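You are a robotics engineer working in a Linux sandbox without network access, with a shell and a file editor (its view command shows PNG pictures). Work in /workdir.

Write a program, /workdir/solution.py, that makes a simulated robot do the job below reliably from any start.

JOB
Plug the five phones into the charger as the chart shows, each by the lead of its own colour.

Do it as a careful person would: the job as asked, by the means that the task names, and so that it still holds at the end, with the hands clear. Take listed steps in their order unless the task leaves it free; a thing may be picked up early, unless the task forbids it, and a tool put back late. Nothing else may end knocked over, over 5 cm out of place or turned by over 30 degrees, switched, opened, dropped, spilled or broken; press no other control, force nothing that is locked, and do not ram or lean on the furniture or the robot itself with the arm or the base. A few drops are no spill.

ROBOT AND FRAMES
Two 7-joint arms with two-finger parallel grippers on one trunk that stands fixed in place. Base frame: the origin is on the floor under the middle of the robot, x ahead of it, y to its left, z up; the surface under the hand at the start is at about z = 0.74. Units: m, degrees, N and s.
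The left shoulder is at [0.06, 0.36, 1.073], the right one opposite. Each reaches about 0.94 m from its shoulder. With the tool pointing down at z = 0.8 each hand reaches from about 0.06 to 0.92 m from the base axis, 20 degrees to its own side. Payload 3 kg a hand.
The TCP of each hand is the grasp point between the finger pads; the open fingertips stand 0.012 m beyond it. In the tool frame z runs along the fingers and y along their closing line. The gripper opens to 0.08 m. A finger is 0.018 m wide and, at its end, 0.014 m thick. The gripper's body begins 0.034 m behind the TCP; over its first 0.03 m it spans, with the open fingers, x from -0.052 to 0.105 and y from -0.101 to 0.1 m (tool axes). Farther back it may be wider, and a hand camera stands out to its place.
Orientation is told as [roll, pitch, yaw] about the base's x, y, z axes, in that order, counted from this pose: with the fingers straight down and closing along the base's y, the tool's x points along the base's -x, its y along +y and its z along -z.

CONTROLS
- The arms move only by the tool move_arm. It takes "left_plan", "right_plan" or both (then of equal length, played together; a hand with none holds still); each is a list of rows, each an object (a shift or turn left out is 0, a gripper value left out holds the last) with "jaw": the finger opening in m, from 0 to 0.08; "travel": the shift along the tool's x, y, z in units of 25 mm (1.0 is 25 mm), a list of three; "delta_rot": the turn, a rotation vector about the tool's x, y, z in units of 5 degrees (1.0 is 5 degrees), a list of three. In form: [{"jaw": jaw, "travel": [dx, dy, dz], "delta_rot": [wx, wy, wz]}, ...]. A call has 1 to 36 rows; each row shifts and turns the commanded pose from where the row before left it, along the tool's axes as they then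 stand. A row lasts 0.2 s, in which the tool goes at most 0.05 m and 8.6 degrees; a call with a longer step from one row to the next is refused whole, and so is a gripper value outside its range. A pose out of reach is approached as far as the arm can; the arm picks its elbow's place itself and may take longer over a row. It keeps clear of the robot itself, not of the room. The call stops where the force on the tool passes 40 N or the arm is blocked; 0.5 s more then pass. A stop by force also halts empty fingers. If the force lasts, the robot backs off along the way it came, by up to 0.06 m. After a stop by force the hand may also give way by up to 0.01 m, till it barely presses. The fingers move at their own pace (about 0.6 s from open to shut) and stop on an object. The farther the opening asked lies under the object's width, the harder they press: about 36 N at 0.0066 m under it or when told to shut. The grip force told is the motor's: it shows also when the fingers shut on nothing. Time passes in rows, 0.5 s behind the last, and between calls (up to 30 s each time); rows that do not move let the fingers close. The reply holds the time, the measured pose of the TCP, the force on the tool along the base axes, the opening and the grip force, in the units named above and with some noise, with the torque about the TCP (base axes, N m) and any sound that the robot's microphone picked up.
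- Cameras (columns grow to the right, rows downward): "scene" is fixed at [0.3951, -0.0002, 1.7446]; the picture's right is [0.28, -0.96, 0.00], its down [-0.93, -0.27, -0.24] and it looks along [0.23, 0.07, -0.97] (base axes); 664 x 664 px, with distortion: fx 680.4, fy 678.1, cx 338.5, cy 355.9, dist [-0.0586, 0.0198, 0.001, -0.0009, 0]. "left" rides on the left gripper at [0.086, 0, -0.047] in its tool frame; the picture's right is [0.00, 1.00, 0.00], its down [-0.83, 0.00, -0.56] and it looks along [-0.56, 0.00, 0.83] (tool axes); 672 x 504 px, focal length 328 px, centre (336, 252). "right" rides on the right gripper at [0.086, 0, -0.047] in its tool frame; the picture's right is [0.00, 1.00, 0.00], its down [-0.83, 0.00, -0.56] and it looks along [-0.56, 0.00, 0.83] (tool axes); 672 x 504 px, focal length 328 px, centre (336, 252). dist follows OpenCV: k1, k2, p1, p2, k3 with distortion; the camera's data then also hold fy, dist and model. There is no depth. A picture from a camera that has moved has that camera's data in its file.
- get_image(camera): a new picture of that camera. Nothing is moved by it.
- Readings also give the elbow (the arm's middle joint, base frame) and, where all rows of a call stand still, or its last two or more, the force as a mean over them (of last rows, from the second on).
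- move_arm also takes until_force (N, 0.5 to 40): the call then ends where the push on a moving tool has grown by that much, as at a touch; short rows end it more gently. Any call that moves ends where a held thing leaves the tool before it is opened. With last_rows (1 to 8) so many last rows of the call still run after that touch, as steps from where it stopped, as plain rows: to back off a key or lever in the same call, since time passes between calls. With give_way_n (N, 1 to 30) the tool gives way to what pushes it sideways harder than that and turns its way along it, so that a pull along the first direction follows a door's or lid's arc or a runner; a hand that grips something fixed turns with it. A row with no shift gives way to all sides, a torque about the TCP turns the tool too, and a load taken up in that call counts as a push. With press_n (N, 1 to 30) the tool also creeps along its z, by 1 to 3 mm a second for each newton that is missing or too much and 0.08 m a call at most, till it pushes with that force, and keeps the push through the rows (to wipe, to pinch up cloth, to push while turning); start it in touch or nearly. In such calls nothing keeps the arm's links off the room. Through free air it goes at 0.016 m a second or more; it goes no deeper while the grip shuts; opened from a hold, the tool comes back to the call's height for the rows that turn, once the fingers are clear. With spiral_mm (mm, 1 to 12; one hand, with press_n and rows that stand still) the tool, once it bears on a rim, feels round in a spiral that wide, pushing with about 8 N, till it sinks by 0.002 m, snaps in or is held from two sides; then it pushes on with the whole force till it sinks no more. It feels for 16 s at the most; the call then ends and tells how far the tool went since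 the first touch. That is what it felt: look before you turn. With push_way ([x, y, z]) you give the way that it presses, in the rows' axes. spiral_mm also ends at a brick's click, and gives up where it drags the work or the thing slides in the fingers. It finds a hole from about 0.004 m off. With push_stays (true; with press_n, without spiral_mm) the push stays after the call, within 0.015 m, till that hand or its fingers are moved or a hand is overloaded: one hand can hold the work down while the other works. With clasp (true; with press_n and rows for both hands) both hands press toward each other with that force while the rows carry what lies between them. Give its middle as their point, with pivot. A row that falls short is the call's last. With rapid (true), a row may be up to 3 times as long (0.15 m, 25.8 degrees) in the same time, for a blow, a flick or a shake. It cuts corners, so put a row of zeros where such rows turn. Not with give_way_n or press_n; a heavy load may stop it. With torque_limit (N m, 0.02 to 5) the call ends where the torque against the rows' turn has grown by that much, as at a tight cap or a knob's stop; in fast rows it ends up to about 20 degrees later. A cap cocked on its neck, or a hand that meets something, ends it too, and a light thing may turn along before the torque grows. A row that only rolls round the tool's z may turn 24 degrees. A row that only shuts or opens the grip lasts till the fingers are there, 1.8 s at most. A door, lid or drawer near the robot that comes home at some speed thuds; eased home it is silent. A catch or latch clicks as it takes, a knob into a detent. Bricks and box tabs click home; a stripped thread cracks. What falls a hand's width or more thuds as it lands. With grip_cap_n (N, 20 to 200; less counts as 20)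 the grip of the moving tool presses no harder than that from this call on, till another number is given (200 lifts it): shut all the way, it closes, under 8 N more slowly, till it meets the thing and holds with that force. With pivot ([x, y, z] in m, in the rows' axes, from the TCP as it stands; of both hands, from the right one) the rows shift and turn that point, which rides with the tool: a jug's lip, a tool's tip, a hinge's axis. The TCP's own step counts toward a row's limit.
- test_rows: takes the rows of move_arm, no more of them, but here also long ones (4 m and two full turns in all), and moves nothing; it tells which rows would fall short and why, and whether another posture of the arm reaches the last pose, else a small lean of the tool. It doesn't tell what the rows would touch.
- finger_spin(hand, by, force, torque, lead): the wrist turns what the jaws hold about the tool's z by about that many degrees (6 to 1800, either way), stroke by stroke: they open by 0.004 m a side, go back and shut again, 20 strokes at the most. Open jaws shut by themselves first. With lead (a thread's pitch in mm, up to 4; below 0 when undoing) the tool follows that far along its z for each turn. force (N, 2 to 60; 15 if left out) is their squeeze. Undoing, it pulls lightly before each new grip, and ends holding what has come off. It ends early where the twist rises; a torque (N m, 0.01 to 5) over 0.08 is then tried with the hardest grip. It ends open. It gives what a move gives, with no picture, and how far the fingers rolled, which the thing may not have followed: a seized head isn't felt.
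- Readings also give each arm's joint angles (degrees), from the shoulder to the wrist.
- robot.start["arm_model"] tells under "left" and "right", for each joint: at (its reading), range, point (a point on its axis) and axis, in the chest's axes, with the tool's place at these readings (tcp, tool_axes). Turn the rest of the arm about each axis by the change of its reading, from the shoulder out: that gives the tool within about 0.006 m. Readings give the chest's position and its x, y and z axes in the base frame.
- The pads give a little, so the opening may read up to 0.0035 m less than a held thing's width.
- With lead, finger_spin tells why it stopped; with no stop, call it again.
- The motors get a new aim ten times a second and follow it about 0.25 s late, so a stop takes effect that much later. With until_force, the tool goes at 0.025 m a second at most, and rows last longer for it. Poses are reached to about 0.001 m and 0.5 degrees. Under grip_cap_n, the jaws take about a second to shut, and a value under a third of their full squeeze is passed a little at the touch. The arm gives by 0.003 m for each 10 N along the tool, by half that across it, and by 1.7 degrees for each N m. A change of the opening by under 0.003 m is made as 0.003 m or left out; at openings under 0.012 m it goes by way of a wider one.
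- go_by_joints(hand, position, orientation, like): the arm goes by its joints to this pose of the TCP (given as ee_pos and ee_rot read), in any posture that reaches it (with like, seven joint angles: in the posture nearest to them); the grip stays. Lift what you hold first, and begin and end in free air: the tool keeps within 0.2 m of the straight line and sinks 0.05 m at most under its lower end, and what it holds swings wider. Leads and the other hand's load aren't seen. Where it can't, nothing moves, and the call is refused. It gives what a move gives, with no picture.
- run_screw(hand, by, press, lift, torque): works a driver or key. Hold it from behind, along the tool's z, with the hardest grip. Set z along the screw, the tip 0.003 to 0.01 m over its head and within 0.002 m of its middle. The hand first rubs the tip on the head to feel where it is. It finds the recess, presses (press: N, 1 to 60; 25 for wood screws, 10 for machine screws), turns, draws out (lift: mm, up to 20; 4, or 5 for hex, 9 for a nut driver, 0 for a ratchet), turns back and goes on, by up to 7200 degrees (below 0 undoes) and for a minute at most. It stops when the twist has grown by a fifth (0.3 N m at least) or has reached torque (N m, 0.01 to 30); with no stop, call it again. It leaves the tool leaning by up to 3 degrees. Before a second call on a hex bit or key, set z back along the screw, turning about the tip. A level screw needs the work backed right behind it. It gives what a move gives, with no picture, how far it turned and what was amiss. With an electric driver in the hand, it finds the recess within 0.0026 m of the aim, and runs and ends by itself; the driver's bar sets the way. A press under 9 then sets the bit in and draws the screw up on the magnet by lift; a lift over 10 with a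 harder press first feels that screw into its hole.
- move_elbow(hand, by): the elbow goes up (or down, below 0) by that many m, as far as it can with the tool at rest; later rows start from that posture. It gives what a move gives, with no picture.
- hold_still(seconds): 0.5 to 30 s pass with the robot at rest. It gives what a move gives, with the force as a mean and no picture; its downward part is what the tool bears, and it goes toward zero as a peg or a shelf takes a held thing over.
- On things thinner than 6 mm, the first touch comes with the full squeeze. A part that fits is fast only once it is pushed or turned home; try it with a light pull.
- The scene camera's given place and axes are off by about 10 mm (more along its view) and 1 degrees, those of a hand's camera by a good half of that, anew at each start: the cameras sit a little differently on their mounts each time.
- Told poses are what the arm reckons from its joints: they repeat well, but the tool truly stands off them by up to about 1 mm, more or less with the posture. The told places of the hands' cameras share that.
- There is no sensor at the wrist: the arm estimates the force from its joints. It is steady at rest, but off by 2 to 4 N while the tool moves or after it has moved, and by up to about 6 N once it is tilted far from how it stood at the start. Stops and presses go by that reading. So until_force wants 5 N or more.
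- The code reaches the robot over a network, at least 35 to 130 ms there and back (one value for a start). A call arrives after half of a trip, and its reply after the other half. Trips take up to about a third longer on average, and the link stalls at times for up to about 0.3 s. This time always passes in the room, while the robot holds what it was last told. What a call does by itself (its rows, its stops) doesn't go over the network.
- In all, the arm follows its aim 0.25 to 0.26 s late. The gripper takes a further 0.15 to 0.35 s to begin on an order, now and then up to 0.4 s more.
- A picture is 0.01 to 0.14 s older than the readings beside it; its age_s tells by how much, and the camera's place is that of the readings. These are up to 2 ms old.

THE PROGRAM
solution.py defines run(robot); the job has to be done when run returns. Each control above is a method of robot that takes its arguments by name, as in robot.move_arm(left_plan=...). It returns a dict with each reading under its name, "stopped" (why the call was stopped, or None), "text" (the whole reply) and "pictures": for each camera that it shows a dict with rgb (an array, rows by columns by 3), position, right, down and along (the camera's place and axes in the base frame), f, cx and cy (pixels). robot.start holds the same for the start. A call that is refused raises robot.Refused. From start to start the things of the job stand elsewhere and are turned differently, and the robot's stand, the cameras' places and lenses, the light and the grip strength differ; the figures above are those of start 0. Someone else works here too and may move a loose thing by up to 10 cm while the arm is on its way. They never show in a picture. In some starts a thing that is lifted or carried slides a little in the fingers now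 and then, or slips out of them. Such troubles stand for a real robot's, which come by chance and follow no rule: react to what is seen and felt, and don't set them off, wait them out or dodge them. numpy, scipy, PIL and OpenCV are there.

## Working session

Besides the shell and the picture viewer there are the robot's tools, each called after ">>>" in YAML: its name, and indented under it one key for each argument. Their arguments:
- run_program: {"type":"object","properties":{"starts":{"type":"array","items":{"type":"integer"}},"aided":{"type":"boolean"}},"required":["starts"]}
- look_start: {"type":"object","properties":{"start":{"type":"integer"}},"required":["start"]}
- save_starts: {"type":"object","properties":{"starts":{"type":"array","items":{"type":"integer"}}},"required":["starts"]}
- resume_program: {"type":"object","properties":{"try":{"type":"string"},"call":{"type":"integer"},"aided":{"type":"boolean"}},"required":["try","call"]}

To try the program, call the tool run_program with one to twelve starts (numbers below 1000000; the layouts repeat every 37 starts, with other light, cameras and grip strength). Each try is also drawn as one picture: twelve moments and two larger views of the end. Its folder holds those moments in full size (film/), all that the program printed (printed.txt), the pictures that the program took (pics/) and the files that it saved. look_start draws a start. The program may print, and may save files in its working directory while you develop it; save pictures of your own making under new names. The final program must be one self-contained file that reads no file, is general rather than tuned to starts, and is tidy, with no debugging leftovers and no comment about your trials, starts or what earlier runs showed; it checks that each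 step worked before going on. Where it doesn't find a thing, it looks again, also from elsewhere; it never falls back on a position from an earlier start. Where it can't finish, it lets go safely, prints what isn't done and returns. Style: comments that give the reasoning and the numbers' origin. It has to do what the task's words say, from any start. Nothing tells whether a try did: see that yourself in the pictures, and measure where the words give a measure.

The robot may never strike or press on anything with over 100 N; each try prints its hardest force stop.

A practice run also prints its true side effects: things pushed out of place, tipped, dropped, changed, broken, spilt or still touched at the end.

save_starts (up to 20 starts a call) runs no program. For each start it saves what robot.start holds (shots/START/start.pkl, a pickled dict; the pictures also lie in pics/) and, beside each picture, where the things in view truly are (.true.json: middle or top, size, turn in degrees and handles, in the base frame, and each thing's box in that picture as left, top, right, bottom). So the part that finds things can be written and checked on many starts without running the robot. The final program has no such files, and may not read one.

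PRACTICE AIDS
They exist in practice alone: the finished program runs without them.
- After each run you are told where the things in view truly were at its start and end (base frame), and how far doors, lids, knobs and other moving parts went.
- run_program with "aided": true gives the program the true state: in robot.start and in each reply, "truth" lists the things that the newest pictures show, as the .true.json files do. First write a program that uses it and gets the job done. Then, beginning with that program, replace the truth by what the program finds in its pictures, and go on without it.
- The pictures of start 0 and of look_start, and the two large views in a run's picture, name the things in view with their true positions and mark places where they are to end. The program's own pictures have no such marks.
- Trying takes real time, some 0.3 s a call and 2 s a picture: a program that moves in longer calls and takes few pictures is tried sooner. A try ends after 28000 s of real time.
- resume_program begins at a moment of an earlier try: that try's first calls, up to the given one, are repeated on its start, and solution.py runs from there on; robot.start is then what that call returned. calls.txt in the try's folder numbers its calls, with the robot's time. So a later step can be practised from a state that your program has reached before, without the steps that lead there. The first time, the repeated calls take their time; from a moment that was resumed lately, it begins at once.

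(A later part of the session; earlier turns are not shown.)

```bash
cd /workdir; cat dev/src/a_head* dev/src/i_plan*
```

```text
"""Plug five phones into a charger as its chart shows, each by the lead of its own colour.

1. Each hand calibrates its camera on its own finger pads and on the rack's ports.
2. The chart is read by comparing its digits with those on the charger.
3. Move by move: survey the table, choose a plug, look at it from near, pinch it by its
   sides, carry it to its socket and push till it snaps. A plug that lies badly, or that
   another lead would bury, is first laid elsewhere, if need be by a pull on its cord.
4. All ten plugs are pressed home and looked at; one that has come out is put back.

Units are metres, degrees and newtons. Sizes of things were measured by triangulation
with the hand cameras; those of the robot are from its description.
"""
import functools
import itertools
from collections import namedtuple

import cv2
import numpy as np
from scipy import ndimage
from scipy.optimize import least_squares, linear_sum_assignment
from scipy.spatial.transform import Rotation

MM = 0.001
UP = np.array([0.0, 0.0, 1.0])
COLOURS = ("red", "yellow", "green", "blue", "white")
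SIDE = {"left": 1, "right": -1}
TABLE_Z = 0.74



# ---------------------------------------------------------------- planning a grasp

# Leaning the fingers ahead draws the hand back from the rack and adds reach; beyond
# 25 degrees the camera would come within 15 mm of the table.
PITCHES = (-10, 0, -18, -25)
BEHIND = 3 * MM        # the fingers behind the body's middle: they stay 4 mm from the rack
SKIM = 1.2 * MM        # the fingertips' height over the table when they take a plug,
HIGH = 4.4 * MM        # when they have to stay above a cord that lies beside it,
LOW = 0.4 * MM         # when they take a cord,
CARRY = 52 * MM        # when they carry a plug: over seated plugs and their cords,
DRAG = 12 * MM         # and when they draw one by its cord: just over the other plugs
NOISE = 8              # mm2 of a map that need not be a thing
# The lowest edges of the hand in tool axes: body, block before it, camera, fingers.
HAND = MM * np.vstack([grid(*edges).reshape(-1, 3) for edges in (
    ([-22, 0, 22], np.linspace(-101, 101, 41), [-35]),
    ([-53, -42, -31], [-18, 0, 18], [-41]),
    ([88], [-17, 0, 17], [-44]), ([106], [-17, 0, 17], [-62]),
    ([-10, 10], np.linspace(-27, 27, 10), [12]), ([-12, 12], [-37, 37], [-20]))])

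# frame: on the table under the fingertips, with the tool's yaw. heading: of what is pinched,
# toward the tongue; width: its width; opening: of the fingers before; tether: how far it may
# be taken from the lead's seated end. cost: 1 is about a move. run_in: how far ahead of
# the frame the fingers come down.
Grasp = namedtuple("Grasp", "arm frame pitch height heading width opening tether cost run_in",
                   defaults=[0.0])
# The ways to pull a cord, in its own axes. A short pull cannot draw another lead tight.
PULLS = np.array([Frame([0, 0, 0], angle).world([-length * MM, 0, 0])
                  for length in (30, 45, 60, 75) for angle in range(-50, 51, 20)])


def tool_pose(frame, pitch, height):
    """The pose that has the fingers' ends over this frame, their lowest edge at this height."""
    axes = tool_axes(0, pitch, frame.yaw)
    # A finger is 18 mm wide and, shut, ends 12.3 mm beyond the TCP.
    ends = frame.origin + (height + 9 * MM * abs(np.sin(np.radians(pitch)))) * UP
    return ends - 12.3 * MM * axes[:, 2], axes


def clears_rack(tcp, axes, seated):
    """Whether the hand keeps 2 mm from the rack and the seated plugs."""
    x, y, z = (tcp + HAND @ axes.T).T
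    heights = [PHONE_TOP * ((x > -2 * MM) & (y > RACK_RIGHT - 3 * MM) & (y < RACK_LEFT + 3 * MM)),
               CHARGER_TOP * ((x > -3 * MM) & (abs(y) < CHARGER_HALF + 5 * MM))]
    heights += [(PORT_Z + 4.5 * MM) * ((x > -0.038) & (abs(y - SOCKETS[socket, 1]) < 0.011))
                for socket in seated]
    height = np.max(heights, axis=0)
    return not np.any((height > 0) & (z < height + 2 * MM))


def way_to_reach(arms, frame, seated, socket=None, pitches=PITCHES):
    """The best arm and pitch that get at this frame, and at the socket too if one is
    given; None if there is none."""
    # From farther round, the shortest turn back would lead through the wrist's stop.
    if abs(frame.yaw) > 165:
        return None
    ways = []
    for rank, pitch in enumerate(pitches):
        poses = [tool_pose(frame, pitch, SKIM)]
        if not clears_rack(*poses[0], seated):
            continue
        if socket is not None:
            poses.append(tool_pose(Frame([-0.01, SOCKETS[socket, 1], 0]), pitch, PORT_Z))
        for arm in arms:
            spare = min(arm.spare_reach(*pose) for pose in poses)
            if spare > 8 * MM and arm.can_turn(frame.origin, frame.yaw):
                ways.append((0.012 * rank - min(spare, 0.04) - 0.01 * spare, arm, pitch))
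    return min(ways, key=lambda way: way[0])[1:] if ways else None


def outline(plug):
    """Points that fill the plug, from its sleeve to the tip of its tongue."""
    length, width, _, tongue = np.array(SHAPES[plug.kind]) / MM
    return plug.frame.world(np.vstack([
        patch((-length / 2, length / 2), (-width / 2, width / 2), 3),
        patch((length / 2, length / 2 + tongue), (2 - width / 2, width / 2 - 2), 3),
        patch((-length / 2 - 8, -length / 2), (-2, 2), 3)]))


def neighbours(socket, seated):
    """The seated plugs that a finger has to pass on the way to this socket."""
    return [other for other in seated if max(socket, other) < PORTS and abs(other - socket) == 1]


def within_tether(places, socket, tether):
    """Whether the fingers can bring what they hold to these places: the cord is long enough,
    and they are clear of the rack and of the table's edge."""
    x = places[..., 0]
    return (np.linalg.norm(places - SOCKETS[socket], axis=-1) < tether) & (x > -0.3) & (x < -0.04)


class Grasps:
    """The ways to take one plug, as a map shows them.

    mate is the socket of the lead's other end, others are the other loose plugs, and tried
    the places where a grasp was tried before."""

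    def __init__(self, arms, table, plug, mate, others, seated, tried):
        self.arms, self.table, self.plug, self.mate = arms, table, plug, mate
        self.seated, self.tried = seated, tried
        self.bodies = np.vstack([np.zeros((0, 3))] + [outline(other) for other in others])
        self.untwisted = next(filter(None, (table.untwisted(plug, other) for other in others)), None)

    def clutter(self, layer, frame, width):
        """What lies on a thing of this width, beside it, and under the fingers (mm2), with
        fingers of 18 by 14 mm and a margin of 1.5 mm; None if they would land on a plug."""
        inner = (width + ROOM) / 2 / MM + 1.5
        x, y, _ = frame.local(self.bodies).T / MM
        if np.any((abs(x) < 10.5) & (abs(y) < inner + 14)):
            return None
        areas = [self.table.area(layer, frame, (-11, 11), across)
                 for across in (width / 2 / MM - 1, inner, inner + 14)]
        return np.diff(areas, prepend=0)

    def risk(self, frame):
        """The cost of a place where grasps have failed, or where the fingers would press on
        a cord within 65 mm of its socket, which may lever its plug out."""
        x, y, _ = frame.world(patch((-10, 10), (-26, 26), 4)).T
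        levers = any(np.any((x > -0.065) & (abs(y - SOCKETS[socket, 1]) < 0.006)) for socket in self.seated)
        return 1.5 * levers + sum(np.linalg.norm(frame.origin - place) < 8 * MM for place in self.tried)

    def tether(self, frame, length):
        """How far from the lead's seated end a point may go that is this length from the plug.
        A seventh of the cord is left for its bends."""
        if self.mate not in self.seated:
            return np.inf
        return max(min(0.85 * (LEAD - length), 0.3), np.linalg.norm(frame.origin - SOCKETS[self.mate]))

    def on_body(self, socket=None):
        """The best grasp on the body, or None. With a socket, one from which the same
        arm can push the plug home."""
        if not self.plug.score:
            return None
        width, heading = SHAPES[self.plug.kind].width, self.plug.frame.yaw
        layer = self.table.in_the_way(self.plug, 0.04)
        # The fingers are 1 mm too thick for the gap to a neighbour in the charger; far back
        # and high up on the plug they rub least. There they have to be nearly upright.
        narrow = socket is not None and neighbours(socket, self.seated)
        holds = [(BEHIND, PITCHES, 0.3 if narrow else 0.0), (9 * MM, PITCHES[:2], 0.1)]
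        # The closing fingers turn a plug by 10 degrees; that can keep the hand off the rack.
        turns = [(0, 0.0), (-10 * np.sign(heading), 0.15)]
        if socket is None:
            holds.append((-5 * MM, PITCHES, 0.2))
            turns.append((-180 * np.sign(heading), 0.3))
        elif len(narrow) == 2:
            holds.pop(0)
        grasps = []
        for (behind, pitches, worse), (turn, skew) in itertools.product(holds, turns):
            frame = Frame(self.plug.frame.world([-behind, 0, 0]), heading + turn)
            clutter = self.clutter(layer, frame, width)
            way = clutter is not None and way_to_reach(self.arms, frame, self.seated, socket, pitches)
            # A cord on the plug would be caught between plug and palm, and be carried along.
            if not way or socket is not None and clutter[0] > NOISE:
                continue
            over, beside, under = clutter
            cost = worse + skew + 1.5 * (over > NOISE) + beside / 200 + under / 600 + self.risk(frame)
            height = HIGH if narrow or beside + under > NOISE else SKIM
            grasps.append(Grasp(way[0], frame, way[1], height, frame.yaw - 180 * round(turn / 180),
                                width, width + ROOM, self.tether(frame, 0.0), cost))
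        return min(grasps, key=lambda grasp: grasp.cost, default=None)

    def from_the_front(self):
        """A grasp on a body that another plug lies against, or None. The fingers come down
        before it and slide back along its sides, which pushes the other one off."""
        frame, width = self.plug.frame, SHAPES[self.plug.kind].width
        if not self.plug.score or self.clutter(self.table.seen, frame, width) is not None:
            return None
        for run_in in np.arange(10, 51, 5) * MM:
            landing = Frame(frame.world([run_in, 0, 0]), frame.yaw)
            clutter = self.clutter(self.table.in_the_way(self.plug, 0.04), landing, width)
            way = clutter is not None and way_to_reach(self.arms, landing, self.seated)
            if way and way_to_reach(way[:1], frame, self.seated, pitches=way[1:]):
                cost = 0.5 + 6 * run_in + clutter.sum() / 200 + self.risk(landing) + self.risk(frame)
                return Grasp(way[0], frame, way[1], HIGH if clutter.sum() > NOISE else SKIM, frame.yaw,
                             width, width + ROOM, self.tether(frame, 0.0), cost, run_in)
        return None

    def on_cord(self):
        """The best grasp on the cord, near the plug and well away from other cords, or None."""
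        best, cord = None, self.table.follow_cord(self.plug)
        for rank, along in enumerate(cord[:45]):
            length = 0.026 + rank * STEP
            # The farther from the plug the cord is taken, the less surely the plug follows.
            least = 0.35 + 6 * length
            if best and best.cost < least:
                break
            tether = self.tether(along, length)
            if not within_tether(along.world(PULLS), self.mate, tether).any():
                continue
            layer = self.table.in_the_way(self.plug, length)
            yaw = wrap(2 * along.yaw) / 2
            bend = abs(wrap(cord[max(rank - 2, 0)].yaw - cord[:rank + 3][-1].yaw))
            # Taken askew, the cord bends between the fingers, and the hand keeps off the rack.
            for skew in (skew for skew in (0, 18, 36) if skew <= abs(yaw) + 5):
                frame = Frame(along.origin, yaw - skew * np.sign(yaw))
                span = CORD + 18 * MM * np.tan(np.radians(skew))
                clutter = self.clutter(layer, frame, span + 2 * MM)
                if clutter is None or clutter[0] + clutter[1] > NOISE / 2:
                    continue
                way = way_to_reach(self.arms, frame, self.seated, pitches=sorted(PITCHES, key=abs))
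                cost = least + skew / 120 + (bend / 80) ** 2 + clutter[2] / 30 + self.risk(frame)
                seen = self.table.at(self.table.seen, frame.origin) > 0.5
                if way and seen and not (best and best.cost < cost):
                    best = Grasp(way[0], frame, way[1], LOW, along.yaw, CORD, span + ROOM, tether, cost)
        return best

    def to_move(self):
        """The best grasp that is good enough to bring the plug to a better place, or None."""
        body = self.on_body() or self.from_the_front()
        # A pull on a twisted cord draws the twist tight, and drags both plugs.
        cord = None if body and self.untwisted else self.on_cord()
        return min(filter(None, (body, cord)), key=lambda grasp: grasp.cost, default=None)

    def to_untwist(self):
        """The grasp with which a twist can be undone, or None."""
        grasp = self.untwisted and self.to_move
        # 20 mm short of its place, the plug is still across the other one.
        reaches = grasp and within_tether(self.untwisted.origin, self.mate, grasp.tether + 0.02)
        return grasp if reaches and grasp.width > CORD else None

    def to_insert(self, socket):
        """The best grasp to push the plug home with; None if it had better be moved first."""
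        grasp = self.on_body(socket)
        return grasp if grasp and grasp.cost < self.to_move.cost + 1 else None


# ---------------------------------------------------------------- planning the order

def cover(places, start, end):
    """How likely (0 to 1) a plug at each of these places is to have a cord in its way that
    leaves the rack at y = start, and whose other end is at y = end."""
    # A lead hangs in a parabola about 0.19 m deep; this is its first half.
    share = np.linspace(0, 1, 30)
    course = np.column_stack([-0.02 - 0.17 * share, start + (end - start) / 2 * (1 - np.sqrt(1 - share))])
    off = np.linalg.norm(np.asarray(places)[..., None, :2] - course, axis=-1).min(axis=-1)
    # The open fingers take up 26 mm to each side, and a cord lies some 15 mm off that line.
    return np.exp(-(off / 0.04) ** 2)


def swept(y, start, end):
    """How likely a plug at y is to be dragged along by a cord that goes from start to end."""
    return 0.8 * ((y - start) * (y - end) < 0)


def cornered(places):
    """How near (0 to 1) to the rack these places are. There the hand cannot turn, and the
    cords of seated plugs hang in the air."""
    return np.clip((places[..., 0] + 0.1) / 0.04, 0, 1)


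def off_goal(goal, places):
    """The cost of these places for a plug that is to go to this frame: 1 at 30 mm from it."""
    return (np.linalg.norm(places - goal.origin, axis=-1) / 0.03) ** 2 + cornered(places)


class Order:
    """What each order of plugging costs: the loose plugs that cords would sweep or cover.

    places are those of the loose plugs, by their sockets; mates pairs the sockets of each lead."""

    def __init__(self, places, mates):
        self.places, self.mates = places, mates
        self.threats = functools.cache(self.threats)
        self.best = functools.cache(self.best)

    def hazard(self, places, socket, last):
        """How likely plugs at these places are to suffer when this socket is plugged;
        last tells that the lead's other end is in by then."""
        mate, goal = self.mates[socket], SOCKETS[socket, 1]
        start, end = (self.places.get(own, SOCKETS[own])[1] for own in (socket, mate))
        end = SOCKETS[mate, 1] if last else end
        y = places[..., 1]
        # Cords that cross drag each other: on its way to the charger, one may shift plugs 70 mm off.
        on_the_way = (y > min(start, goal) - 0.07) & (y < max(start, goal) + 0.07)
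        shifted = (socket < PORTS) * cornered(places) * on_the_way
        return (1 + cornered(places)) * np.max([swept(y, start, goal), cover(places, goal, end),
                                                last * cover(places, end, goal), 0.5 * shifted], axis=0)

    def threats(self, socket, last):
        threats = {own: float(self.hazard(place, socket, last)) for own, place in self.places.items()}
        threats.pop(socket, None)
        if self.mates[socket] in threats:
            # The lead's other end goes along with the cord, unless the rack is in its way.
            place, goal = self.places[self.mates[socket]], SOCKETS[socket, 1]
            threats[self.mates[socket]] = float(cornered(place) * cover(place, goal, goal))
        return threats

    def threatened(self, socket, seated):
        """The hazard for each plug that is still loose when this socket is plugged."""
        threats = self.threats(socket, self.mates[socket] in seated)
        return {own: hazard for own, hazard in threats.items() if own not in seated}

    def cost(self, socket, seated):
        """The cost of the best order that goes on with this socket."""
        # Carrying one end of a lead pushes its loose end toward the rack. It is hardest to
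        # get back from under the charger's close cords, so the phones come first.
        early = (socket < PORTS) * sum(phone not in seated for phone in range(PORTS, len(SOCKETS)))
        wedged = len(neighbours(socket, seated)) == 2
        return (sum(self.threatened(socket, seated).values()) + 0.5 * early + 0.8 * wedged
                + self.best(seated | {socket})[0])

    def best(self, seated):
        """The cost of the best order from here on, and its first socket."""
        return min(((self.cost(socket, seated), socket) for socket in self.mates if socket not in seated),
                   default=(0.0, None))

    def exposure(self, own, socket, seated, places):
        """What it costs if the plug for the socket own waits at each of these places, in
        the best order that goes on with the given socket."""
        mate, goal = SOCKETS[[self.mates[own], own], 1]
        worst = cover(places, mate, mate)
        while socket != own:
            if socket != self.mates[own]:
                worst = np.maximum(worst, self.hazard(places, socket, self.mates[socket] in seated))
            seated = seated | {socket}
            socket = self.best(seated)[1]
        # From there its own cord will sweep the plugs that are left, and may cross itself.
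        y = places[:, 1]
        harm = sum(swept(self.places[other][1], y, goal) for other in self.threatened(own, seated))
        return worst + harm + 0.3 * swept(mate, y, goal) + 0.4 * cornered(places)


def free_spot(arms, table, plug, grasp, socket, mate, seated, exposure):
    """Where the fingers are to put down what they hold, so that the plug lies free, has
    little exposure (a function of places) and can be taken to its socket by one arm.
    None if the fingers can reach no place."""
    layer = table.in_the_way(plug, 0.25)
    if grasp.width == CORD:
        # The plug follows a pull on its cord by as much.
        places = plug.frame.world(PULLS)
    else:
        # Nearer to the rack the hand has no room; farther off, the cord would hang off the table.
        places = grid(np.arange(-0.2, -0.055, 0.01), np.arange(-0.28, 0.42, 0.01), [0.0]).reshape(-1, 3)
        places = places[abs(np.linalg.norm(places - plug.frame.origin, axis=1) - 0.135) < 0.115]
    root = ([plug.frame] + table.follow_cord(plug)[:18])[-1].world([-0.02, 0, 0])
    spots = []
    for place, risk in zip(places, exposure(places)):
        shift = plug.frame.local(place)
        # The cord is springy: the plug swings with the line from a point farther down it.
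        swing = wrap(bearing(place - root) - bearing(plug.frame.origin - root))
        spot = Frame(place, wrap(plug.frame.yaw + np.clip(swing, -45, 45)))
        # Things count three times on the plug's own place, and once where the fingers go.
        clutter = sum(table.area(layer, spot, (-15 - margin, 20 + margin), 15 + margin)
                      for margin in (0, 8, 18))
        cost = clutter / 300 + 4 * np.linalg.norm(shift) + 1.5 * risk + max(abs(spot.yaw) - 30, 0) / 100
        if grasp.width == CORD:
            goal = Frame(Frame(grasp.frame.origin, grasp.heading).world(shift), grasp.frame.yaw)
        else:
            spot = Frame(place, np.clip(spot.yaw, -25, 25))
            turn = np.clip(spot.yaw - grasp.heading, -110, 110)
            # From a bend narrower than 70 mm the plug springs ahead and outward when it is let go.
            aside = place[1] - SOCKETS[mate, 1]
            spring = (mate in seated and abs(aside) < 0.07) * np.array([15, 9 * np.sign(aside), 0]) * MM
            goal = Frame(spot.world(plug.frame.local(grasp.frame.origin)) - spring, grasp.frame.yaw + turn)
        if within_tether(goal.origin, mate, grasp.tether):
            spots.append((cost, spot, goal))
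    reachable = []
    for _, spot, goal in sorted(spots, key=lambda entry: entry[0]):
        if way_to_reach([grasp.arm], goal, seated, pitches=[grasp.pitch]):
            # It may end 12 mm ahead of that place, and turned by 15 degrees.
            if all(way_to_reach(arms, Frame(spot.origin + [0.012, 0, 0], spot.yaw + turn), seated, socket)
                   for turn in (-15, 15)):
                return goal
            reachable.append(goal)
    return reachable[0] if reachable else None
```

```bash
cd /workdir; cat dev/src/j_job*
```

```text
# ---------------------------------------------------------------- the job

MAX_TRIES = 24   # moves with one plug: most need one or two, one in a braid of cords a dozen
# A socket takes the tongue from 1.5 mm and 5 degrees off. Sideways the fingers centre the
# plug; but its cord may have held it nose down on the table, its nose may have lain on a
# cord, or it may have slid. So these are tried in turn: degrees nose up, mm left, mm up.
SEARCH = ((0, 0, 0), (0, 0, 2), (8, 0, 1.3), (16, 0, 2.3), (0, 0, -2.5), (0, 1.5, 0), (0, -1.5, 0),
          (-8, 0, -4.5), (23, 0, 2.3))
# Where the hands look at the table from (x, y of the left and right one, z, pitch): first
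# from over the leads, and if that shows nothing to do, from elsewhere.
SURVEYS = ((-0.14, 0.20, -0.13, 0.22, 14), (-0.20, 0.30, -0.22, 0.24, 14), (-0.12, 0.13, -0.17, 0.17, 5))
# A move: a plug, a grasp on it, whether it is to go in now, and the exposure of places for it.
Move = namedtuple("Move", "plug grasp due exposure")


def at_socket(socket, tip, pitch):
    """The pose in which the held plug's tip, given in the tool's axes, is at the socket's mouth."""
    axes = tool_axes(0, pitch, 0)
    return SOCKETS[socket] - axes @ tip, axes


def holds(grasp):
    """Whether the opening fits what is meant to be held. The pads give by 1 to 3 mm;
    a wider gap has another cord in it."""
    # Fingers that come from the front may push the plug back, and get its tongue, 5 mm narrower.
    narrowest = grasp.width - (5 * MM if grasp.run_in else 0)
    return narrowest - 3.3 * MM < grasp.arm.gap < grasp.width - 0.2 * MM


class Job:
    """The work on the ten plugs, one move at a time, each after a new look at the table."""

    def __init__(self, arms, sockets):
        self.arms, self.sockets = arms, sockets
        self.mates = {socket: sockets[colour, "small" if kind == "large" else "large"]
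                      for (colour, kind), socket in sockets.items()}
        self.seated = set()
        self.tries = dict.fromkeys(self.mates, 0)
        self.tried = []
        self.held = None
        self.table = None
        self.plugs = {}

    def left_over(self):
        return ", ".join(" ".join(key) for key, socket in self.sockets.items() if socket not in self.seated)

    def clear_for(self, arm):
        for other in self.arms:
            if other is not arm:
                other.park()

    # ------------------------------------------------------------ looking

    def loose_kinds(self, colour):
        return [kind for kind in SHAPES if self.sockets[colour, kind] not in self.seated]

    def survey(self, x, left, right, z, pitch):
        """Look at the whole table with both hands; note which plugs are in and where the rest lie."""
        # The hand that is at work gets out of the way first.
        views = [arm.look_from([x, left if arm.side > 0 else right, z], tool_axes(pitch=pitch), OPEN)
                 for arm in sorted(self.arms, key=lambda arm: arm.parked)]
        for (colour, kind), socket in self.sockets.items():
            if socket in self.seated and is_plugged(views, socket, colour, kind) is False:
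                log("not plugged", colour, kind)
                print(f"The {kind} {colour} plug has come out again.")
                self.seated.remove(socket)
        self.table = TableMap(views, self.seated, (-0.33, -0.42), (0.0, 0.50), MM)
        self.plugs = {}
        for colour in COLOURS:
            wanted = self.loose_kinds(colour)
            for plug in self.table.plugs(colour, wanted) if wanted else []:
                if plug.score > 0.5 and wanted:
                    # From this far the size may be mistaken; the near look settles it.
                    kind = plug.kind if plug.kind in wanted else wanted[0]
                    wanted.remove(kind)
                    self.plugs[colour, kind] = plug._replace(kind=kind)
            if len(wanted) == 1:
                self.find_by_cord(colour, wanted[0])
        snap(self, views)

    def find_by_cord(self, colour, kind):
        """Note where the cord of a hidden plug ends."""
        found = [plug for plug in self.plugs.values() if plug.colour == colour]
        # A seated end's cord hangs in the air, so a slanting view shifts it sideways.
        lane = SOCKETS[self.mates[self.sockets[colour, kind]], 1] + np.arange(-25, 26, 2) * MM
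        starts = [sleeve(found[0])] if found else [Frame([-0.02, y, 0]) for y in lane]
        plug = self.table.far_end(colour, kind, starts)
        if plug:
            self.plugs[colour, kind] = plug

    def look_closely(self, arm, plug, around):
        """The plug and the table round it from 0.18 m above."""
        yaw = np.clip(around.yaw, -45, 45)
        centre = (plug.frame.origin + around.origin) / 2
        spot, half = Frame(centre, yaw), 0.10 + np.abs(plug.frame.origin - centre)[:2]
        for ahead, height, pitch in ((0.04, 0.115, 15), (0.0, 0.14, 5)):
            # Where the arm cannot get over the plug, the camera has to look farther ahead.
            while pitch > -10 and arm.spare_reach(spot.world([ahead, 0, height]),
                                                  tool_axes(0, pitch, yaw)) < 0.01:
                pitch, ahead = pitch - 5, ahead - 0.008
            view = arm.look_from(spot.world([ahead, 0, height]), tool_axes(0, pitch, yaw), OPEN)
            table = TableMap([view], self.seated, centre[:2] - half, centre[:2] + half, MM / 2)
            for near in table.plugs(plug.colour, self.loose_kinds(plug.colour)):
                log("  near", near.kind, near.frame.origin[:2], near.frame.yaw, near.score, "pitch", pitch)
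                if (distance(near.frame, plug.frame) < 0.025
                        and near.score > np.clip(plug.score - 0.05, 0.6, 0.75)):
                    return near, table
        # Its cord may be seen all the same.
        return plug._replace(score=0.0), table

    # ------------------------------------------------------------ choosing

    def grasps(self, plug, table, arms):
        others = [other for other in self.plugs.values() if distance(other.frame, plug.frame) > 8 * MM]
        mate = self.mates[self.sockets[plug.colour, plug.kind]]
        return Grasps(arms, table, plug, mate, others, self.seated, self.tried)

    def choose(self):
        """The best next move, or None if there is none."""
        loose = {self.sockets[key]: plug for key, plug in self.plugs.items()}
        order = Order({socket: plug.frame.origin for socket, plug in loose.items()}, self.mates)
        seated = frozenset(self.seated)
        grasps = {socket: self.grasps(plug, self.table, self.arms) for socket, plug in loose.items()}
        # A twist is undone first of all, by laying the upper plug across the other.
        for socket, plug in loose.items():
            grasp = grasps[socket].to_untwist()
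            if grasp and self.tries[socket] < MAX_TRIES - 6:
                return Move(plug, grasp, False, functools.partial(off_goal, grasps[socket].untwisted))
        at_rack = {socket: cornered(plug.frame.origin) for socket, plug in loose.items()}
        moves = []
        for socket, plug in loose.items():
            # A plug that two moves have not brought to safety is left, unless it is at the rack.
            threatened = [other for other, hazard in order.threatened(socket, seated).items()
                          if hazard > 0.55 and self.tries[other] < 2 + 5 * at_rack[other]]
            direct = grasps[socket].to_insert(socket)
            # Either this plug goes in or is laid better, or one that is in its way is taken away.
            if direct:
                harm = sum(1.5 + 3 * at_rack[other] for other in threatened)
                offers = [(socket, direct, harm, True)]
                offers += [(other, grasps[other].to_move, 0.1, False) for other in threatened]
            else:
                offers = [(socket, grasps[socket].to_move, 0.0, not threatened)]
                offers += [(other, grasps[other].to_move, 0.6, False) for other in loose
                           if other != socket and distance(loose[other].frame, plug.frame) < 0.04]
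            for own, grasp, cost, due in offers:
                if grasp and self.tries[own] < MAX_TRIES:
                    cost += order.cost(socket, seated) + grasp.cost + 0.2 * self.tries[own]
                    exposure = functools.partial(order.exposure, own, socket, seated)
                    moves.append((cost, Move(loose[own], grasp, due, exposure)))
        return min(moves, key=lambda entry: entry[0])[1] if moves else None

    # ------------------------------------------------------------ handling

    def take(self, grasp):
        """Pinch the thing; True if the opening then tells that the fingers hold it."""
        arm = grasp.arm
        tcp, axes = tool_pose(grasp.frame, grasp.pitch, grasp.height)
        run_in = grasp.run_in * grasp.frame.axes[:, 0]
        arm.move((tcp + run_in + CARRY * UP, axes), jaw=grasp.opening, rest=2)
        stopped = arm.move((tcp + run_in + 12 * MM * UP, axes), step=0.005, until_force=12)
        stopped = stopped or arm.move((tcp + run_in, axes), step=0.002, until_force=12)
        log("  down", (arm.tcp - tcp) / MM, stopped and "TOUCH")
        # On a cord the fingers stop 4 mm up, and still get hold of a plug's upper half.
        if stopped and grasp.height + arm.tcp[2] - tcp[2] > HIGH + MM:
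            return False
        if grasp.run_in:
            arm.shift(-run_in, step=0.003, until_force=8)
        self.held = grasp
        arm.grip(0.0)
        log("  gap", arm.gap)
        return holds(grasp)

    def let_go(self, arm, aside=0.0, room=ROOM):
        """Open the fingers by no more than is needed, and draw them straight up."""
        arm.shift([0, aside, 0], jaw=arm.gap + room, rest=5)
        self.held = None
        arm.shift(15 * MM * UP, step=0.003, rest=0)
        arm.move((np.r_[arm.tcp[:2], 0.1], arm.axes), step=0.02, rest=0)

    def lift(self, plug, grasp):
        """Raise what is held, drawing it back from the rack and from under any cord on its tongue."""
        arm = grasp.arm
        if grasp.width == CORD:
            return arm.shift(DRAG * UP, step=0.006, rest=0)
        nose = outline(plug)[:, 0].max()
        back = Frame([min(0.0, -0.03 - nose), 0, 0], grasp.heading).world([-0.008, 0, 0])
        tcp = arm.tcp + back
        return arm.move((tcp + 0.3 * CARRY * UP, arm.axes), (tcp + (CARRY - grasp.height) * UP, arm.axes),
                        step=0.012, rest=0)

    def carry_aside(self, plug, grasp, exposure):
        """Bring the lifted plug over a place where it is easy to take, or else back over its own."""
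        arm, socket = grasp.arm, self.sockets[plug.colour, plug.kind]
        goal = free_spot(self.arms, self.table, plug, grasp, socket, self.mates[socket],
                         self.seated, exposure) or grasp.frame
        log("  put down at", goal.origin[:2], goal.yaw)
        tcp, axes = tool_pose(goal, grasp.pitch, grasp.height + MM)
        # A free lead follows with hardly any force; 12 N is well above the reading's error of
        # 2 to 6 N, and tells that the cord has snagged or come taut.
        arm.move((np.r_[tcp[:2], arm.tcp[2]], axes), step=0.012, until_force=12)
        log("  carried", (arm.tcp - tcp)[:2] / MM, arm.reply["stopped"])

    def set_down(self, grasp):
        """Lower what is held, wherever the hand is, and let go of it."""
        arm = grasp.arm
        if holds(grasp):
            height = tool_pose(grasp.frame, grasp.pitch, grasp.height + MM)[0][2]
            arm.move((np.r_[arm.tcp[:2], height], arm.axes), step=0.004, until_force=8)
        self.let_go(arm)

    def approach(self, arm, touch, axes, offsets):
        """Bring the tongue to 4 mm before the socket. The hand goes in a little to one
        side, lest a finger catch on the back of a neighbour."""
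        for offset in offsets:
            near = touch + np.array([-4, offset, 0]) * MM
            if arm.place(near - [0.01, 0, 0], axes, step=0.005):
                return False
            # Stopped this near, it is the tongue that has touched.
            if not arm.move((near, axes), step=0.002, until_force=8) or arm.tcp[0] > touch[0] - 6 * MM:
                return True
            log("  caught", (arm.tcp - touch) / MM)
        return False

    def push_home(self, grasp, socket, tip, away):
        """Push straight till the plug snaps in; if it stands on the rim, aim a little otherwise."""
        arm = grasp.arm
        for tilt, y, z in SEARCH:
            # Beyond 42 degrees the camera would come down on the cords.
            touch, axes = at_socket(socket, tip, max(grasp.pitch - tilt, -42))
            aim = touch + np.array([0, y + 0.7 * away, z]) * MM
            arm.move((aim - [4 * MM, 0, 0], axes), step=0.001, rest=2)
            if not holds(grasp):
                break
            # The catch takes 13 N, and a finger that rubs on a neighbour as much again.
            arm.move((aim + [0.025, 0, 0], axes), step=0.002, rest=0, until_force=27)
            log("  pushed", tilt, y, z, (arm.tcp - touch) / MM, arm.heard("snap"))
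            if arm.heard("snap") and not arm.heard("pop"):
                return True
            # A tongue is 9 mm long at most; gone farther without a snap, the plug has slid in the fingers.
            slid = arm.tcp[0] - touch[0] > 10 * MM
            arm.move((np.r_[aim[0] - 4 * MM, arm.tcp[1:]], axes), step=0.003)
            if slid:
                break
        return False

    def insert(self, plug, grasp, tip):
        """Carry the lifted plug to its socket and push it home; True if it snapped in.
        tip is the end of its tongue in the tool's axes."""
        arm, socket = grasp.arm, self.sockets[plug.colour, plug.kind]
        touch, axes = at_socket(socket, tip, grasp.pitch)
        above = np.array([touch[0] - 0.014, touch[1], max(arm.tcp[2], touch[2] + 0.015)])
        beside = neighbours(socket, self.seated)
        away = sum(other - socket for other in beside)
        if arm.move((above, axes), step=0.02):
            return False
        offsets = [3 * away, 5 * away] if away else [0, 1, -1] if beside else [0]
        if self.approach(arm, touch, axes, offsets) and self.push_home(grasp, socket, tip, away):
            self.seated.add(socket)
            self.let_go(arm, MM * away, 3 * MM if beside else ROOM)
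            return True
        arm.move((np.r_[above[0], arm.tcp[1:]], arm.axes), (above, axes), step=0.005)
        return False

    def make_room(self, arm, socket):
        """Ease the two neighbours of an empty port apart by 2 mm each, with the backs of
        the fingers, so that the fingers can pass between them with the plug."""
        tcp, axes = tool_pose(Frame([-0.027, SOCKETS[socket, 1], 0]), -10, PORT_Z - 5 * MM)
        arm.move((tcp + 0.04 * UP, axes), jaw=0.006, rest=4)
        if not arm.move((tcp, axes), step=0.003, until_force=8):
            arm.grip(0.022)
            log("  spread", arm.gap)
            arm.grip(0.012)
        arm.move((tcp + 0.06 * UP, axes), step=0.01, rest=0)

    def handle(self, plug, grasp, due, exposure):
        """One move: put the plug in if that is due and can be done, or else lay it elsewhere."""
        arm, socket = grasp.arm, self.sockets[plug.colour, plug.kind]
        self.tries[socket] += 1
        self.clear_for(arm)
        if due and grasp.width > CORD and len(neighbours(socket, self.seated)) == 2:
            self.make_room(arm, socket)
        elif len(neighbours(socket, self.seated)) == 2:
            due = False
        near, table = self.look_closely(arm, plug, grasp.frame)
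        if near.kind != plug.kind:
            # The near look is the better judge; but a large plug has to wait for its turn.
            socket, due = self.mates[socket], near.kind == "small"
        plug = near
        grasps = self.grasps(plug, table, [arm])
        direct = grasps.to_insert(socket) if due else None
        if not (direct or grasps.to_move):
            self.tried.append(grasp.frame.origin)
            return
        grasp = direct or grasps.to_move
        log("  grasp", bool(direct), grasp.frame.origin[:2], grasp.frame.yaw - plug.frame.yaw, grasp.pitch, grasp.height / MM, grasp.width, grasp.cost)
        self.tried.append(grasp.frame.origin)
        if not self.take(grasp):
            print(f"The fingers did not get hold of the {plug.kind} {plug.colour} plug.")
            self.let_go(arm)
            return
        # The fingers have centred the plug; along and in height it is where it lay.
        shape = SHAPES[plug.kind]
        middle = plug.frame.origin + shape.height / 2 * UP
        tongue = (shape.length / 2 + shape.tongue) * grasp.frame.axes[:, 0]
        tip = (middle + tongue - arm.tcp) @ arm.axes * [1, 0, 1]
        if not self.lift(plug, grasp):
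            if direct:
                if self.insert(plug, grasp, tip):
                    return
                print(f"The {plug.kind} {plug.colour} plug did not go in, and has to be taken anew.")
            if holds(grasp):
                self.carry_aside(plug, grasp, exposure)
        if not holds(grasp):
            print(f"The {plug.kind} {plug.colour} plug has slipped in the fingers, or out of them.")
        self.set_down(grasp)

    def press_home(self, socket):
        """Straighten a seated plug and press it in once more, since fingers and cords that
        passed it may have left it askew or 2 mm out. False if the fingers feel no plug."""
        # A phone's plug is pinched by its body. In the charger there is no room for that: the
        # fingers close round the 6.5 mm sleeve, and press on the shoulders at half their height.
        x, opening, pinch = (-0.038, 0.022, 0.007) if socket < PORTS else (-0.018, 0.034, 0.0)
        tcp, axes = tool_pose(Frame([x, SOCKETS[socket, 1], 0]), -10, PORT_Z - 2.5 * MM)
        arm = max(self.arms, key=lambda arm: arm.spare_reach(tcp, axes))
        self.clear_for(arm)
        arm.move((tcp + 0.04 * UP, axes), jaw=opening, rest=3)
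        if not arm.move((tcp, axes), step=0.004, until_force=8):
            arm.grip(pinch)
            if arm.gap > CORD:
                arm.move((tcp + [0.012, 0, 0], axes), step=0.001, rest=0, until_force=18)
                log("  pressed", socket, (arm.tcp - tcp) / MM, arm.heard("snap"))
        # The shoulders of a plug that is home stop the fingers after 6 mm.
        felt = arm.gap > CORD and arm.tcp[0] - tcp[0] < 9.5 * MM
        self.let_go(arm, room=4 * MM)
        return felt

    def work(self):
        """Go on until all plugs are in, have been pressed home, and are seen to be in."""
        misses, pressed = 0, False
        while misses < len(SURVEYS):
            self.survey(*SURVEYS[misses])
            if len(self.seated) < len(SOCKETS):
                move = self.choose()
                misses, pressed = 0 if move else misses + 1, False
                if move:
                    log(move[0].colour, move[0].kind, move[0].frame.origin[:2], move[0].frame.yaw, move[1].arm.hand, move[2], move[1].width, move[1].cost)
                    self.handle(*move)
            elif pressed:
                return
            else:
                across = sorted(self.seated, key=lambda socket: SOCKETS[socket, 1])
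                self.seated, pressed = set(filter(self.press_home, across)), True
        raise Unfinished("no loose plug can be seen and taken")


def run(robot):
    arms = [Arm(robot, hand) for hand in SIDE]
    job = None
    try:
        for arm in arms:
            arm.park()
        rack = locate_rack(arms)
        for arm in arms:
            calibrate_on_rack(arm, rack)
            arm.park()
        job = Job(arms, learn_sockets(arms))
        job.work()
        print("All five phones are plugged in as the chart shows.")
    except (Unfinished, robot.Refused) as trouble:
        print(f"Not done: {trouble}. Plugs that are not in: {job.left_over() if job else 'all'}.")
        if job and job.held:
            job.set_down(job.held)
    for arm in arms:
        arm.park()
    finish(job)
```

```bash
cd /workdir; cat dev/src/f_table.py; cat dev/t19.py
```

```text
# ---------------------------------------------------------------- the leads on the table

# A plug's body (length, width, height) and the length of its metal tongue.
Shape = namedtuple("Shape", "length width height tongue")
SHAPES = {"large": Shape(24 * MM, 17 * MM, 9 * MM, 9 * MM),
          "small": Shape(21 * MM, 13 * MM, 8 * MM, 7 * MM)}
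CORD = 4 * MM
LEAD = 0.48     # from the middle of one plug to that of the other
STEP = 6 * MM   # between the points at which a cord is followed
ROOM = 7 * MM   # how much wider than a thing the fingers are opened to take it
# frame: on the table under the middle of the body, x along the tongue.
Plug = namedtuple("Plug", "colour kind frame score")


def patch(xs, ys, step=1.5):
    """Points that fill a rectangle on the table, given by its limits in mm."""
    lines = [np.linspace(a, b, max(2, round((b - a) / step) + 1)) for a, b in (xs, ys)]
    return grid(*lines, [0.0]).reshape(-1, 3) * MM


def both_sides(points):
    return np.vstack([points, points * [1, -1, 1]])


def sleeve(plug):
    """The frame where the cord leaves the stiff sleeve behind the plug's body."""
    return Frame(plug.frame.world([-SHAPES[plug.kind].length / 2 - 8 * MM, 0, 0]), plug.frame.yaw)


class TableMap:
    """The table before the rack as seen from above, put together from some views.

    bodies and cords tell for each cell and colour how surely a plug's body, or any part
    of that lead, lies there; seen tells where the views show the table at all."""

    def __init__(self, views, seated, low, high, cell):
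        self.low, self.cell = np.array(low, float), cell
        self.ground = grid(np.arange(low[0], high[0], cell), np.arange(low[1], high[1], cell),
                           [0.0])[:, :, 0]
        shape = self.ground.shape[:2]
        bodies, cords = (np.zeros(shape + (5,), np.float32) for _ in range(2))
        steepest = np.zeros(shape)
        for view in views:
            steep = unit(view.position - self.ground)[..., 2] * self.shown(view, seated)
            better = steep > steepest
            if better.any():
                bodies[better], cords[better] = (layer[better] for layer in self.layers(view, steep > 0))
                steepest[better] = steep[better]
        self.seen = (steepest > 0).astype(np.float32)
        self.bodies, self.cords = ({colour: layers[..., i].copy() for i, colour in enumerate(COLOURS)}
                                   for layers in (bodies, cords))
        self.followed = {}
        self.others = {colour: np.delete(cords, i, axis=2).max(axis=2) for i, colour in enumerate(COLOURS)}

    def shown(self, view, seated):
        """The cells that neither the fingers, the rack nor a seated plug hide."""
        points = self.ground + 4 * MM * UP
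        x, y, _ = np.moveaxis(self.ground, -1, 0)
        hidden = behind_fingers(view, points) | ((x > -MM) & (y > RACK_RIGHT) & (y < RACK_LEFT))
        for z in PORT_Z + np.array([-4, 4]) * MM:
            x, y, _ = np.moveaxis(view.on_level(view.project(points), z), -1, 0)
            for socket in seated:
                hidden |= (x > -0.028) & (abs(y - SOCKETS[socket, 1]) < 0.011)
        return view.sees(points) & ~hidden

    def layers(self, view, shown):
        rgb = balanced(view, self.ground[shown][::7])
        tint = tints(rgb)
        foot, cord, top = (view.project(self.ground + z * MM * UP) for z in (2.0, 3.5, 7.5))
        # A body fills its footprint from foot to top; asking for both takes away the
        # sides that a slanting view shows.
        bodies = np.minimum(lookup(tint, foot), lookup(tint, top))
        return (np.dstack([bodies, self.whiteness(lookup(rgb, top), shown)]),
                np.dstack([lookup(tint, cord), self.whiteness(lookup(rgb, cord), shown)]))

    def whiteness(self, rgb, shown):
        """The top of a white lead is a quarter brighter than the bare table round it."""
        pale = rgb.min(axis=2)
        grey = shown & (pale > 0.82 * rgb.max(axis=2))
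        bare = grey & (pale > 0.3)
        sigma = 9 * MM / self.cell
        for tolerance in (0.25, 0.1, 0.06):
            weight = bare.astype(np.float32)
            ratio = pale * (blur(weight, sigma) + 0.02) / (blur(weight * pale, sigma) + 0.02)
            bare = grey & (abs(ratio - 1) < tolerance)
        return np.clip((ratio - 1.05) / 0.09, 0, 1) * grey

    def at(self, layer, points):
        return lookup(layer, (points[..., 1::-1] - self.low[::-1]) / self.cell)

    def best_fit(self, colour, kind, layers, places, yaws):
        """The plug that fits best among these places and headings; one in full view scores 0.9."""
        body, cord, may_be_body, may_be_cord = layers
        length, width = (size / 2 / MM for size in SHAPES[kind][:2])
        along, across = (1 - length, length - 1), (1.5 - width, width - 1.5)
        parts = [(0.3, may_be_body, patch(along, across, 4)),
                 (0.35, may_be_body, both_sides(patch(along, (width - 2, width - 0.6), 2.5))),
                 (-0.35, body, both_sides(patch(along, (width + 0.6, width + 2), 2.5))),
                 (0.15, may_be_body, patch((length - 2, length - 0.6), across, 2)),
                 (-0.2, body, patch((length + 0.6, length + 2), across, 2)),
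                 # The cord leaves at the back, between two shoulders, and not in front.
                 (-0.15, body, both_sides(patch((-length - 3, -length - 1), (4, width), 2))),
                 (0.2, may_be_cord, patch((-length - 22, -length - 4), (-0.5, 0.5), 3)),
                 (-0.2, cord, patch((length + 10, length + 20), (-0.5, 0.5), 3))]
        turns = Rotation.from_euler("z", yaws, degrees=True).as_matrix().transpose(0, 2, 1)
        scores = sum(weight * self.at(layer, places[:, None, None] + points @ turns).mean(axis=2)
                     for weight, layer, points in parts)
        # The best fits lie on a small plateau; its middle is the plug's place.
        i, j = np.unravel_index(scores.argmax(), scores.shape)
        rows, cols = np.nonzero(scores > scores[i, j] - 0.01)
        near = abs(wrap(yaws[cols] - yaws[j])) < 15
        yaw = yaws[j] + wrap(yaws[cols[near]] - yaws[j]).mean()
        return Plug(colour, kind, Frame(places[rows[near]].mean(axis=0), wrap(yaw)), scores[i, j])

    def plugs(self, colour, kinds):
        """What looks like a plug of this colour and one of these kinds, the likeliest first."""
        body, cord = self.bodies[colour], self.cords[colour]
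        # Under another lead, or out of view, there may be a plug or not.
        unknown = 0.55 * np.maximum(self.others[colour], 1 - self.seen)
        layers = body, cord, np.maximum(body, unknown), np.maximum(cord, unknown)
        # A cord is too thin to fill more than 0.4 of this blur.
        bulk = blur(body, 4 * MM / self.cell)
        found = []
        for _ in range(6):
            peak = np.unravel_index(bulk.argmax(), bulk.shape)
            if bulk[peak] < 0.45:
                break
            centre = self.ground[peak]
            bulk[np.linalg.norm(self.ground - centre, axis=2) < 12 * MM] = 0
            fits = []
            for kind in kinds:
                fit = self.best_fit(colour, kind, layers, centre + patch((-7.5, 7.5), (-7.5, 7.5)),
                                    np.arange(-180.0, 180, 10))
                places = fit.frame.world(patch((-2, 2), (-1.5, 1.5), 0.5))
                fits.append(self.best_fit(colour, kind, layers, places,
                                          fit.frame.yaw + np.arange(-9.0, 9.1, 1.5)))
            found.append(max(fits, key=lambda plug: plug.score))
        kept = []
        for plug in sorted(found, key=lambda plug: -plug.score):
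            if all(distance(plug.frame, other.frame) > 12 * MM for other in kept):
                kept.append(plug)
        return kept

    def trace(self, colour, starts):
        """Frames on the cord of this colour, STEP apart, from one of the frames in starts
        backward as far as it is seen. Many ways are tried side by side, so that the cord
        is found again behind a crossing."""
        seen = np.clip(2 * blur(self.cords[colour], 1.5 * MM / self.cell), 0, 1.5)
        # A step on the cord gains up to 0.8, a hidden one loses 0.2, one on bare table 0.7.
        gain = np.maximum(seen - 0.7, 0.5 * np.maximum(self.others[colour], 1 - self.seen) - 0.7)
        # 36 degrees in a step is a bend of 10 mm radius, the tightest that a cord takes.
        turns = np.arange(-36.0, 36.1, 6)
        paths = np.array([[[*start.origin[:2], start.yaw]] for start in starts])
        scores, best = np.zeros(len(paths)), (0.0, paths[0])
        for _ in range(round(LEAD / STEP)):
            yaws = paths[:, -1, 2:] + turns
            ways = np.stack([np.cos(np.radians(yaws)), np.sin(np.radians(yaws))], axis=-1)
            places = paths[:, -1:, :2] - STEP * ways
            # A stretch that was passed before does not count again.
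            passed = np.linalg.norm(places[:, :, None] - paths[:, None, :-2, :2], axis=-1) <= 5 * MM
            gained = np.where(passed.any(axis=-1), -0.7, self.at(gain, places))
            new = (scores[:, None] + gained - (turns / 36) ** 2).ravel()
            ends = np.dstack([places, yaws]).reshape(-1, 3)
            # Of the ways that end alike, within 2 mm and 12 degrees, the best one goes on.
            order = np.argsort(-new)
            _, firsts = np.unique(ends[order] // [2 * MM, 2 * MM, 12], axis=0, return_index=True)
            keep = order[np.sort(firsts)[:80]]
            paths, scores = np.hstack([paths[keep // len(turns)], ends[keep, None]]), new[keep]
            best = max(best, (scores[0], paths[0]), key=lambda entry: entry[0])
            if scores[0] < best[0] - 5:
                break
        path = best[1]
        yaws = (path[1:, 2] + np.r_[path[2:, 2], path[-1, 2]][:len(path) - 1]) / 2
        return [Frame([x, y, 0], wrap(yaw)) for (x, y, _), yaw in zip(path[1:], yaws)]

    def follow_cord(self, plug):
        """The frames on a plug's cord; they point to the plug."""
        if plug not in self.followed:
            self.followed[plug] = self.trace(plug.colour, [sleeve(plug)])
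        return self.followed[plug]

    def far_end(self, colour, kind, starts):
        """A stand-in for a plug that cannot be made out: the end of its cord, followed from
        the lead's other end. None if much of the cord is not seen either."""
        frames = self.trace(colour, starts)
        if len(frames) * STEP > LEAD - 0.14:
            return Plug(colour, kind, Frame(frames[-1].origin, wrap(frames[-1].yaw + 180)), 0.0)
        return None

    def passes_under(self, plug, colour):
        """The first frame at which the plug's cord passes under the lead of this colour; None
        if there is none within 0.12 m of the plug."""
        for frame in self.follow_cord(plug)[:17]:
            points = frame.world(patch((-2, 2), (0, 0), 2))
            if np.any(self.at(self.cords[colour], points) > self.at(self.cords[plug.colour], points) + 0.3):
                return frame
        return None

    def untwisted(self, plug, other):
        """Where to lay a plug whose cord goes over that of a nearby one, and then back under
        it. None if their cords are not twisted in that way."""
        if plug.colour == other.colour or distance(plug.frame, other.frame) > 0.06:
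            return None
        over, under = self.passes_under(other, plug.colour), self.passes_under(plug, other.colour)
        if not (over and under and distance(over, plug.frame) < distance(under, plug.frame)):
            return None
        # It belongs on the side where its cord comes out from under the other one; 50 mm off,
        # there is room for a finger between them.
        above = min(self.follow_cord(other), key=lambda frame: distance(frame, under))
        return Frame(other.frame.world([0, np.copysign(0.05, wrap(under.yaw - above.yaw)), 0]))

    def in_the_way(self, plug, length):
        """Where anything lies but this plug and that length of its cord."""
        mine = np.zeros(self.seen.shape, np.uint8)
        cord = [frame.origin for frame in self.follow_cord(plug)[:round(length / STEP)]]
        # A slanting view smears a plug to 28 mm across, and its cord to 12.
        for line, width in ((plug.frame.world([[-0.01, 0, 0], [0.01, 0, 0]]), 28 * MM),
                            (np.array([plug.frame.origin] + cord), 12 * MM)):
            cells = np.int32((line[:, 1::-1] - self.low[::-1]) / self.cell)
            cv2.polylines(mine, [cells], False, 1, round(width / self.cell))
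        return np.maximum(self.others[plug.colour], self.cords[plug.colour] * (1 - mine))

    def area(self, layer, frame, along, across):
        """The area (mm2) that the layer covers of a rectangle in this frame, given by
        its limits along and its half width, in mm."""
        covered = self.at(layer, frame.world(patch(along, (-across, across)))) > 0.5
        return covered.mean() * (along[1] - along[0]) * 2 * across


def is_plugged(views, socket, colour, kind):
    """Whether the views show a plug of this colour in the socket; None if none shows the place."""
    shape = SHAPES[kind]
    # From where the cameras look, the back of a plug is seen against wood or the dark charger.
    back = patch((3 - shape.length / MM, 9 - shape.length / MM), (-3.5, 3.5))
    back += SOCKETS[socket] + shape.height / 2 * UP
    views = [view for view in views if view.sees(back).all() and not behind_fingers(view, back).any()]
    if not views:
        return None
    view = min(views, key=lambda v: abs(v.position[1] - SOCKETS[socket, 1]))
    rgb = lookup(balanced(view, table_before(view.position[1])), view.project(back))
    if colour == "white":
        return bool(np.mean(rgb.min(axis=1) > np.maximum(0.55, 0.8 * rgb.max(axis=1))) > 0.5)
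    return bool(tints(rgb[None])[..., COLOURS.index(colour)].mean() > 0.5)
from t14 import *
for a in sys.argv[1:]:
    d,k=a.split(':'); job=fake(d,int(k)); out=[]
    for p,o in itertools.permutations(job.plugs.values(),2):
        if job.table.untwisted(p,o):
            G=job.grasps(p,job.table,job.arms); out.append((p.colour,p.kind,o.colour,o.frame.origin[:2].round(3),job.table.untwisted(p,o).origin[:2].round(3),bool(G.to_untwist())))
    m=job.choose(); plug,g,due,ex=m; s=job.sockets[plug.colour,plug.kind]
    goal=free_spot(job.arms,job.table,plug,g,s,job.mates[s],job.seated,ex)
    print(a,out,'|',plug.colour,plug.kind,plug.frame.origin[:2],due,g.width,g.run_in,round(g.cost,2),goal and (goal.origin[:2],round(goal.yaw)))
```

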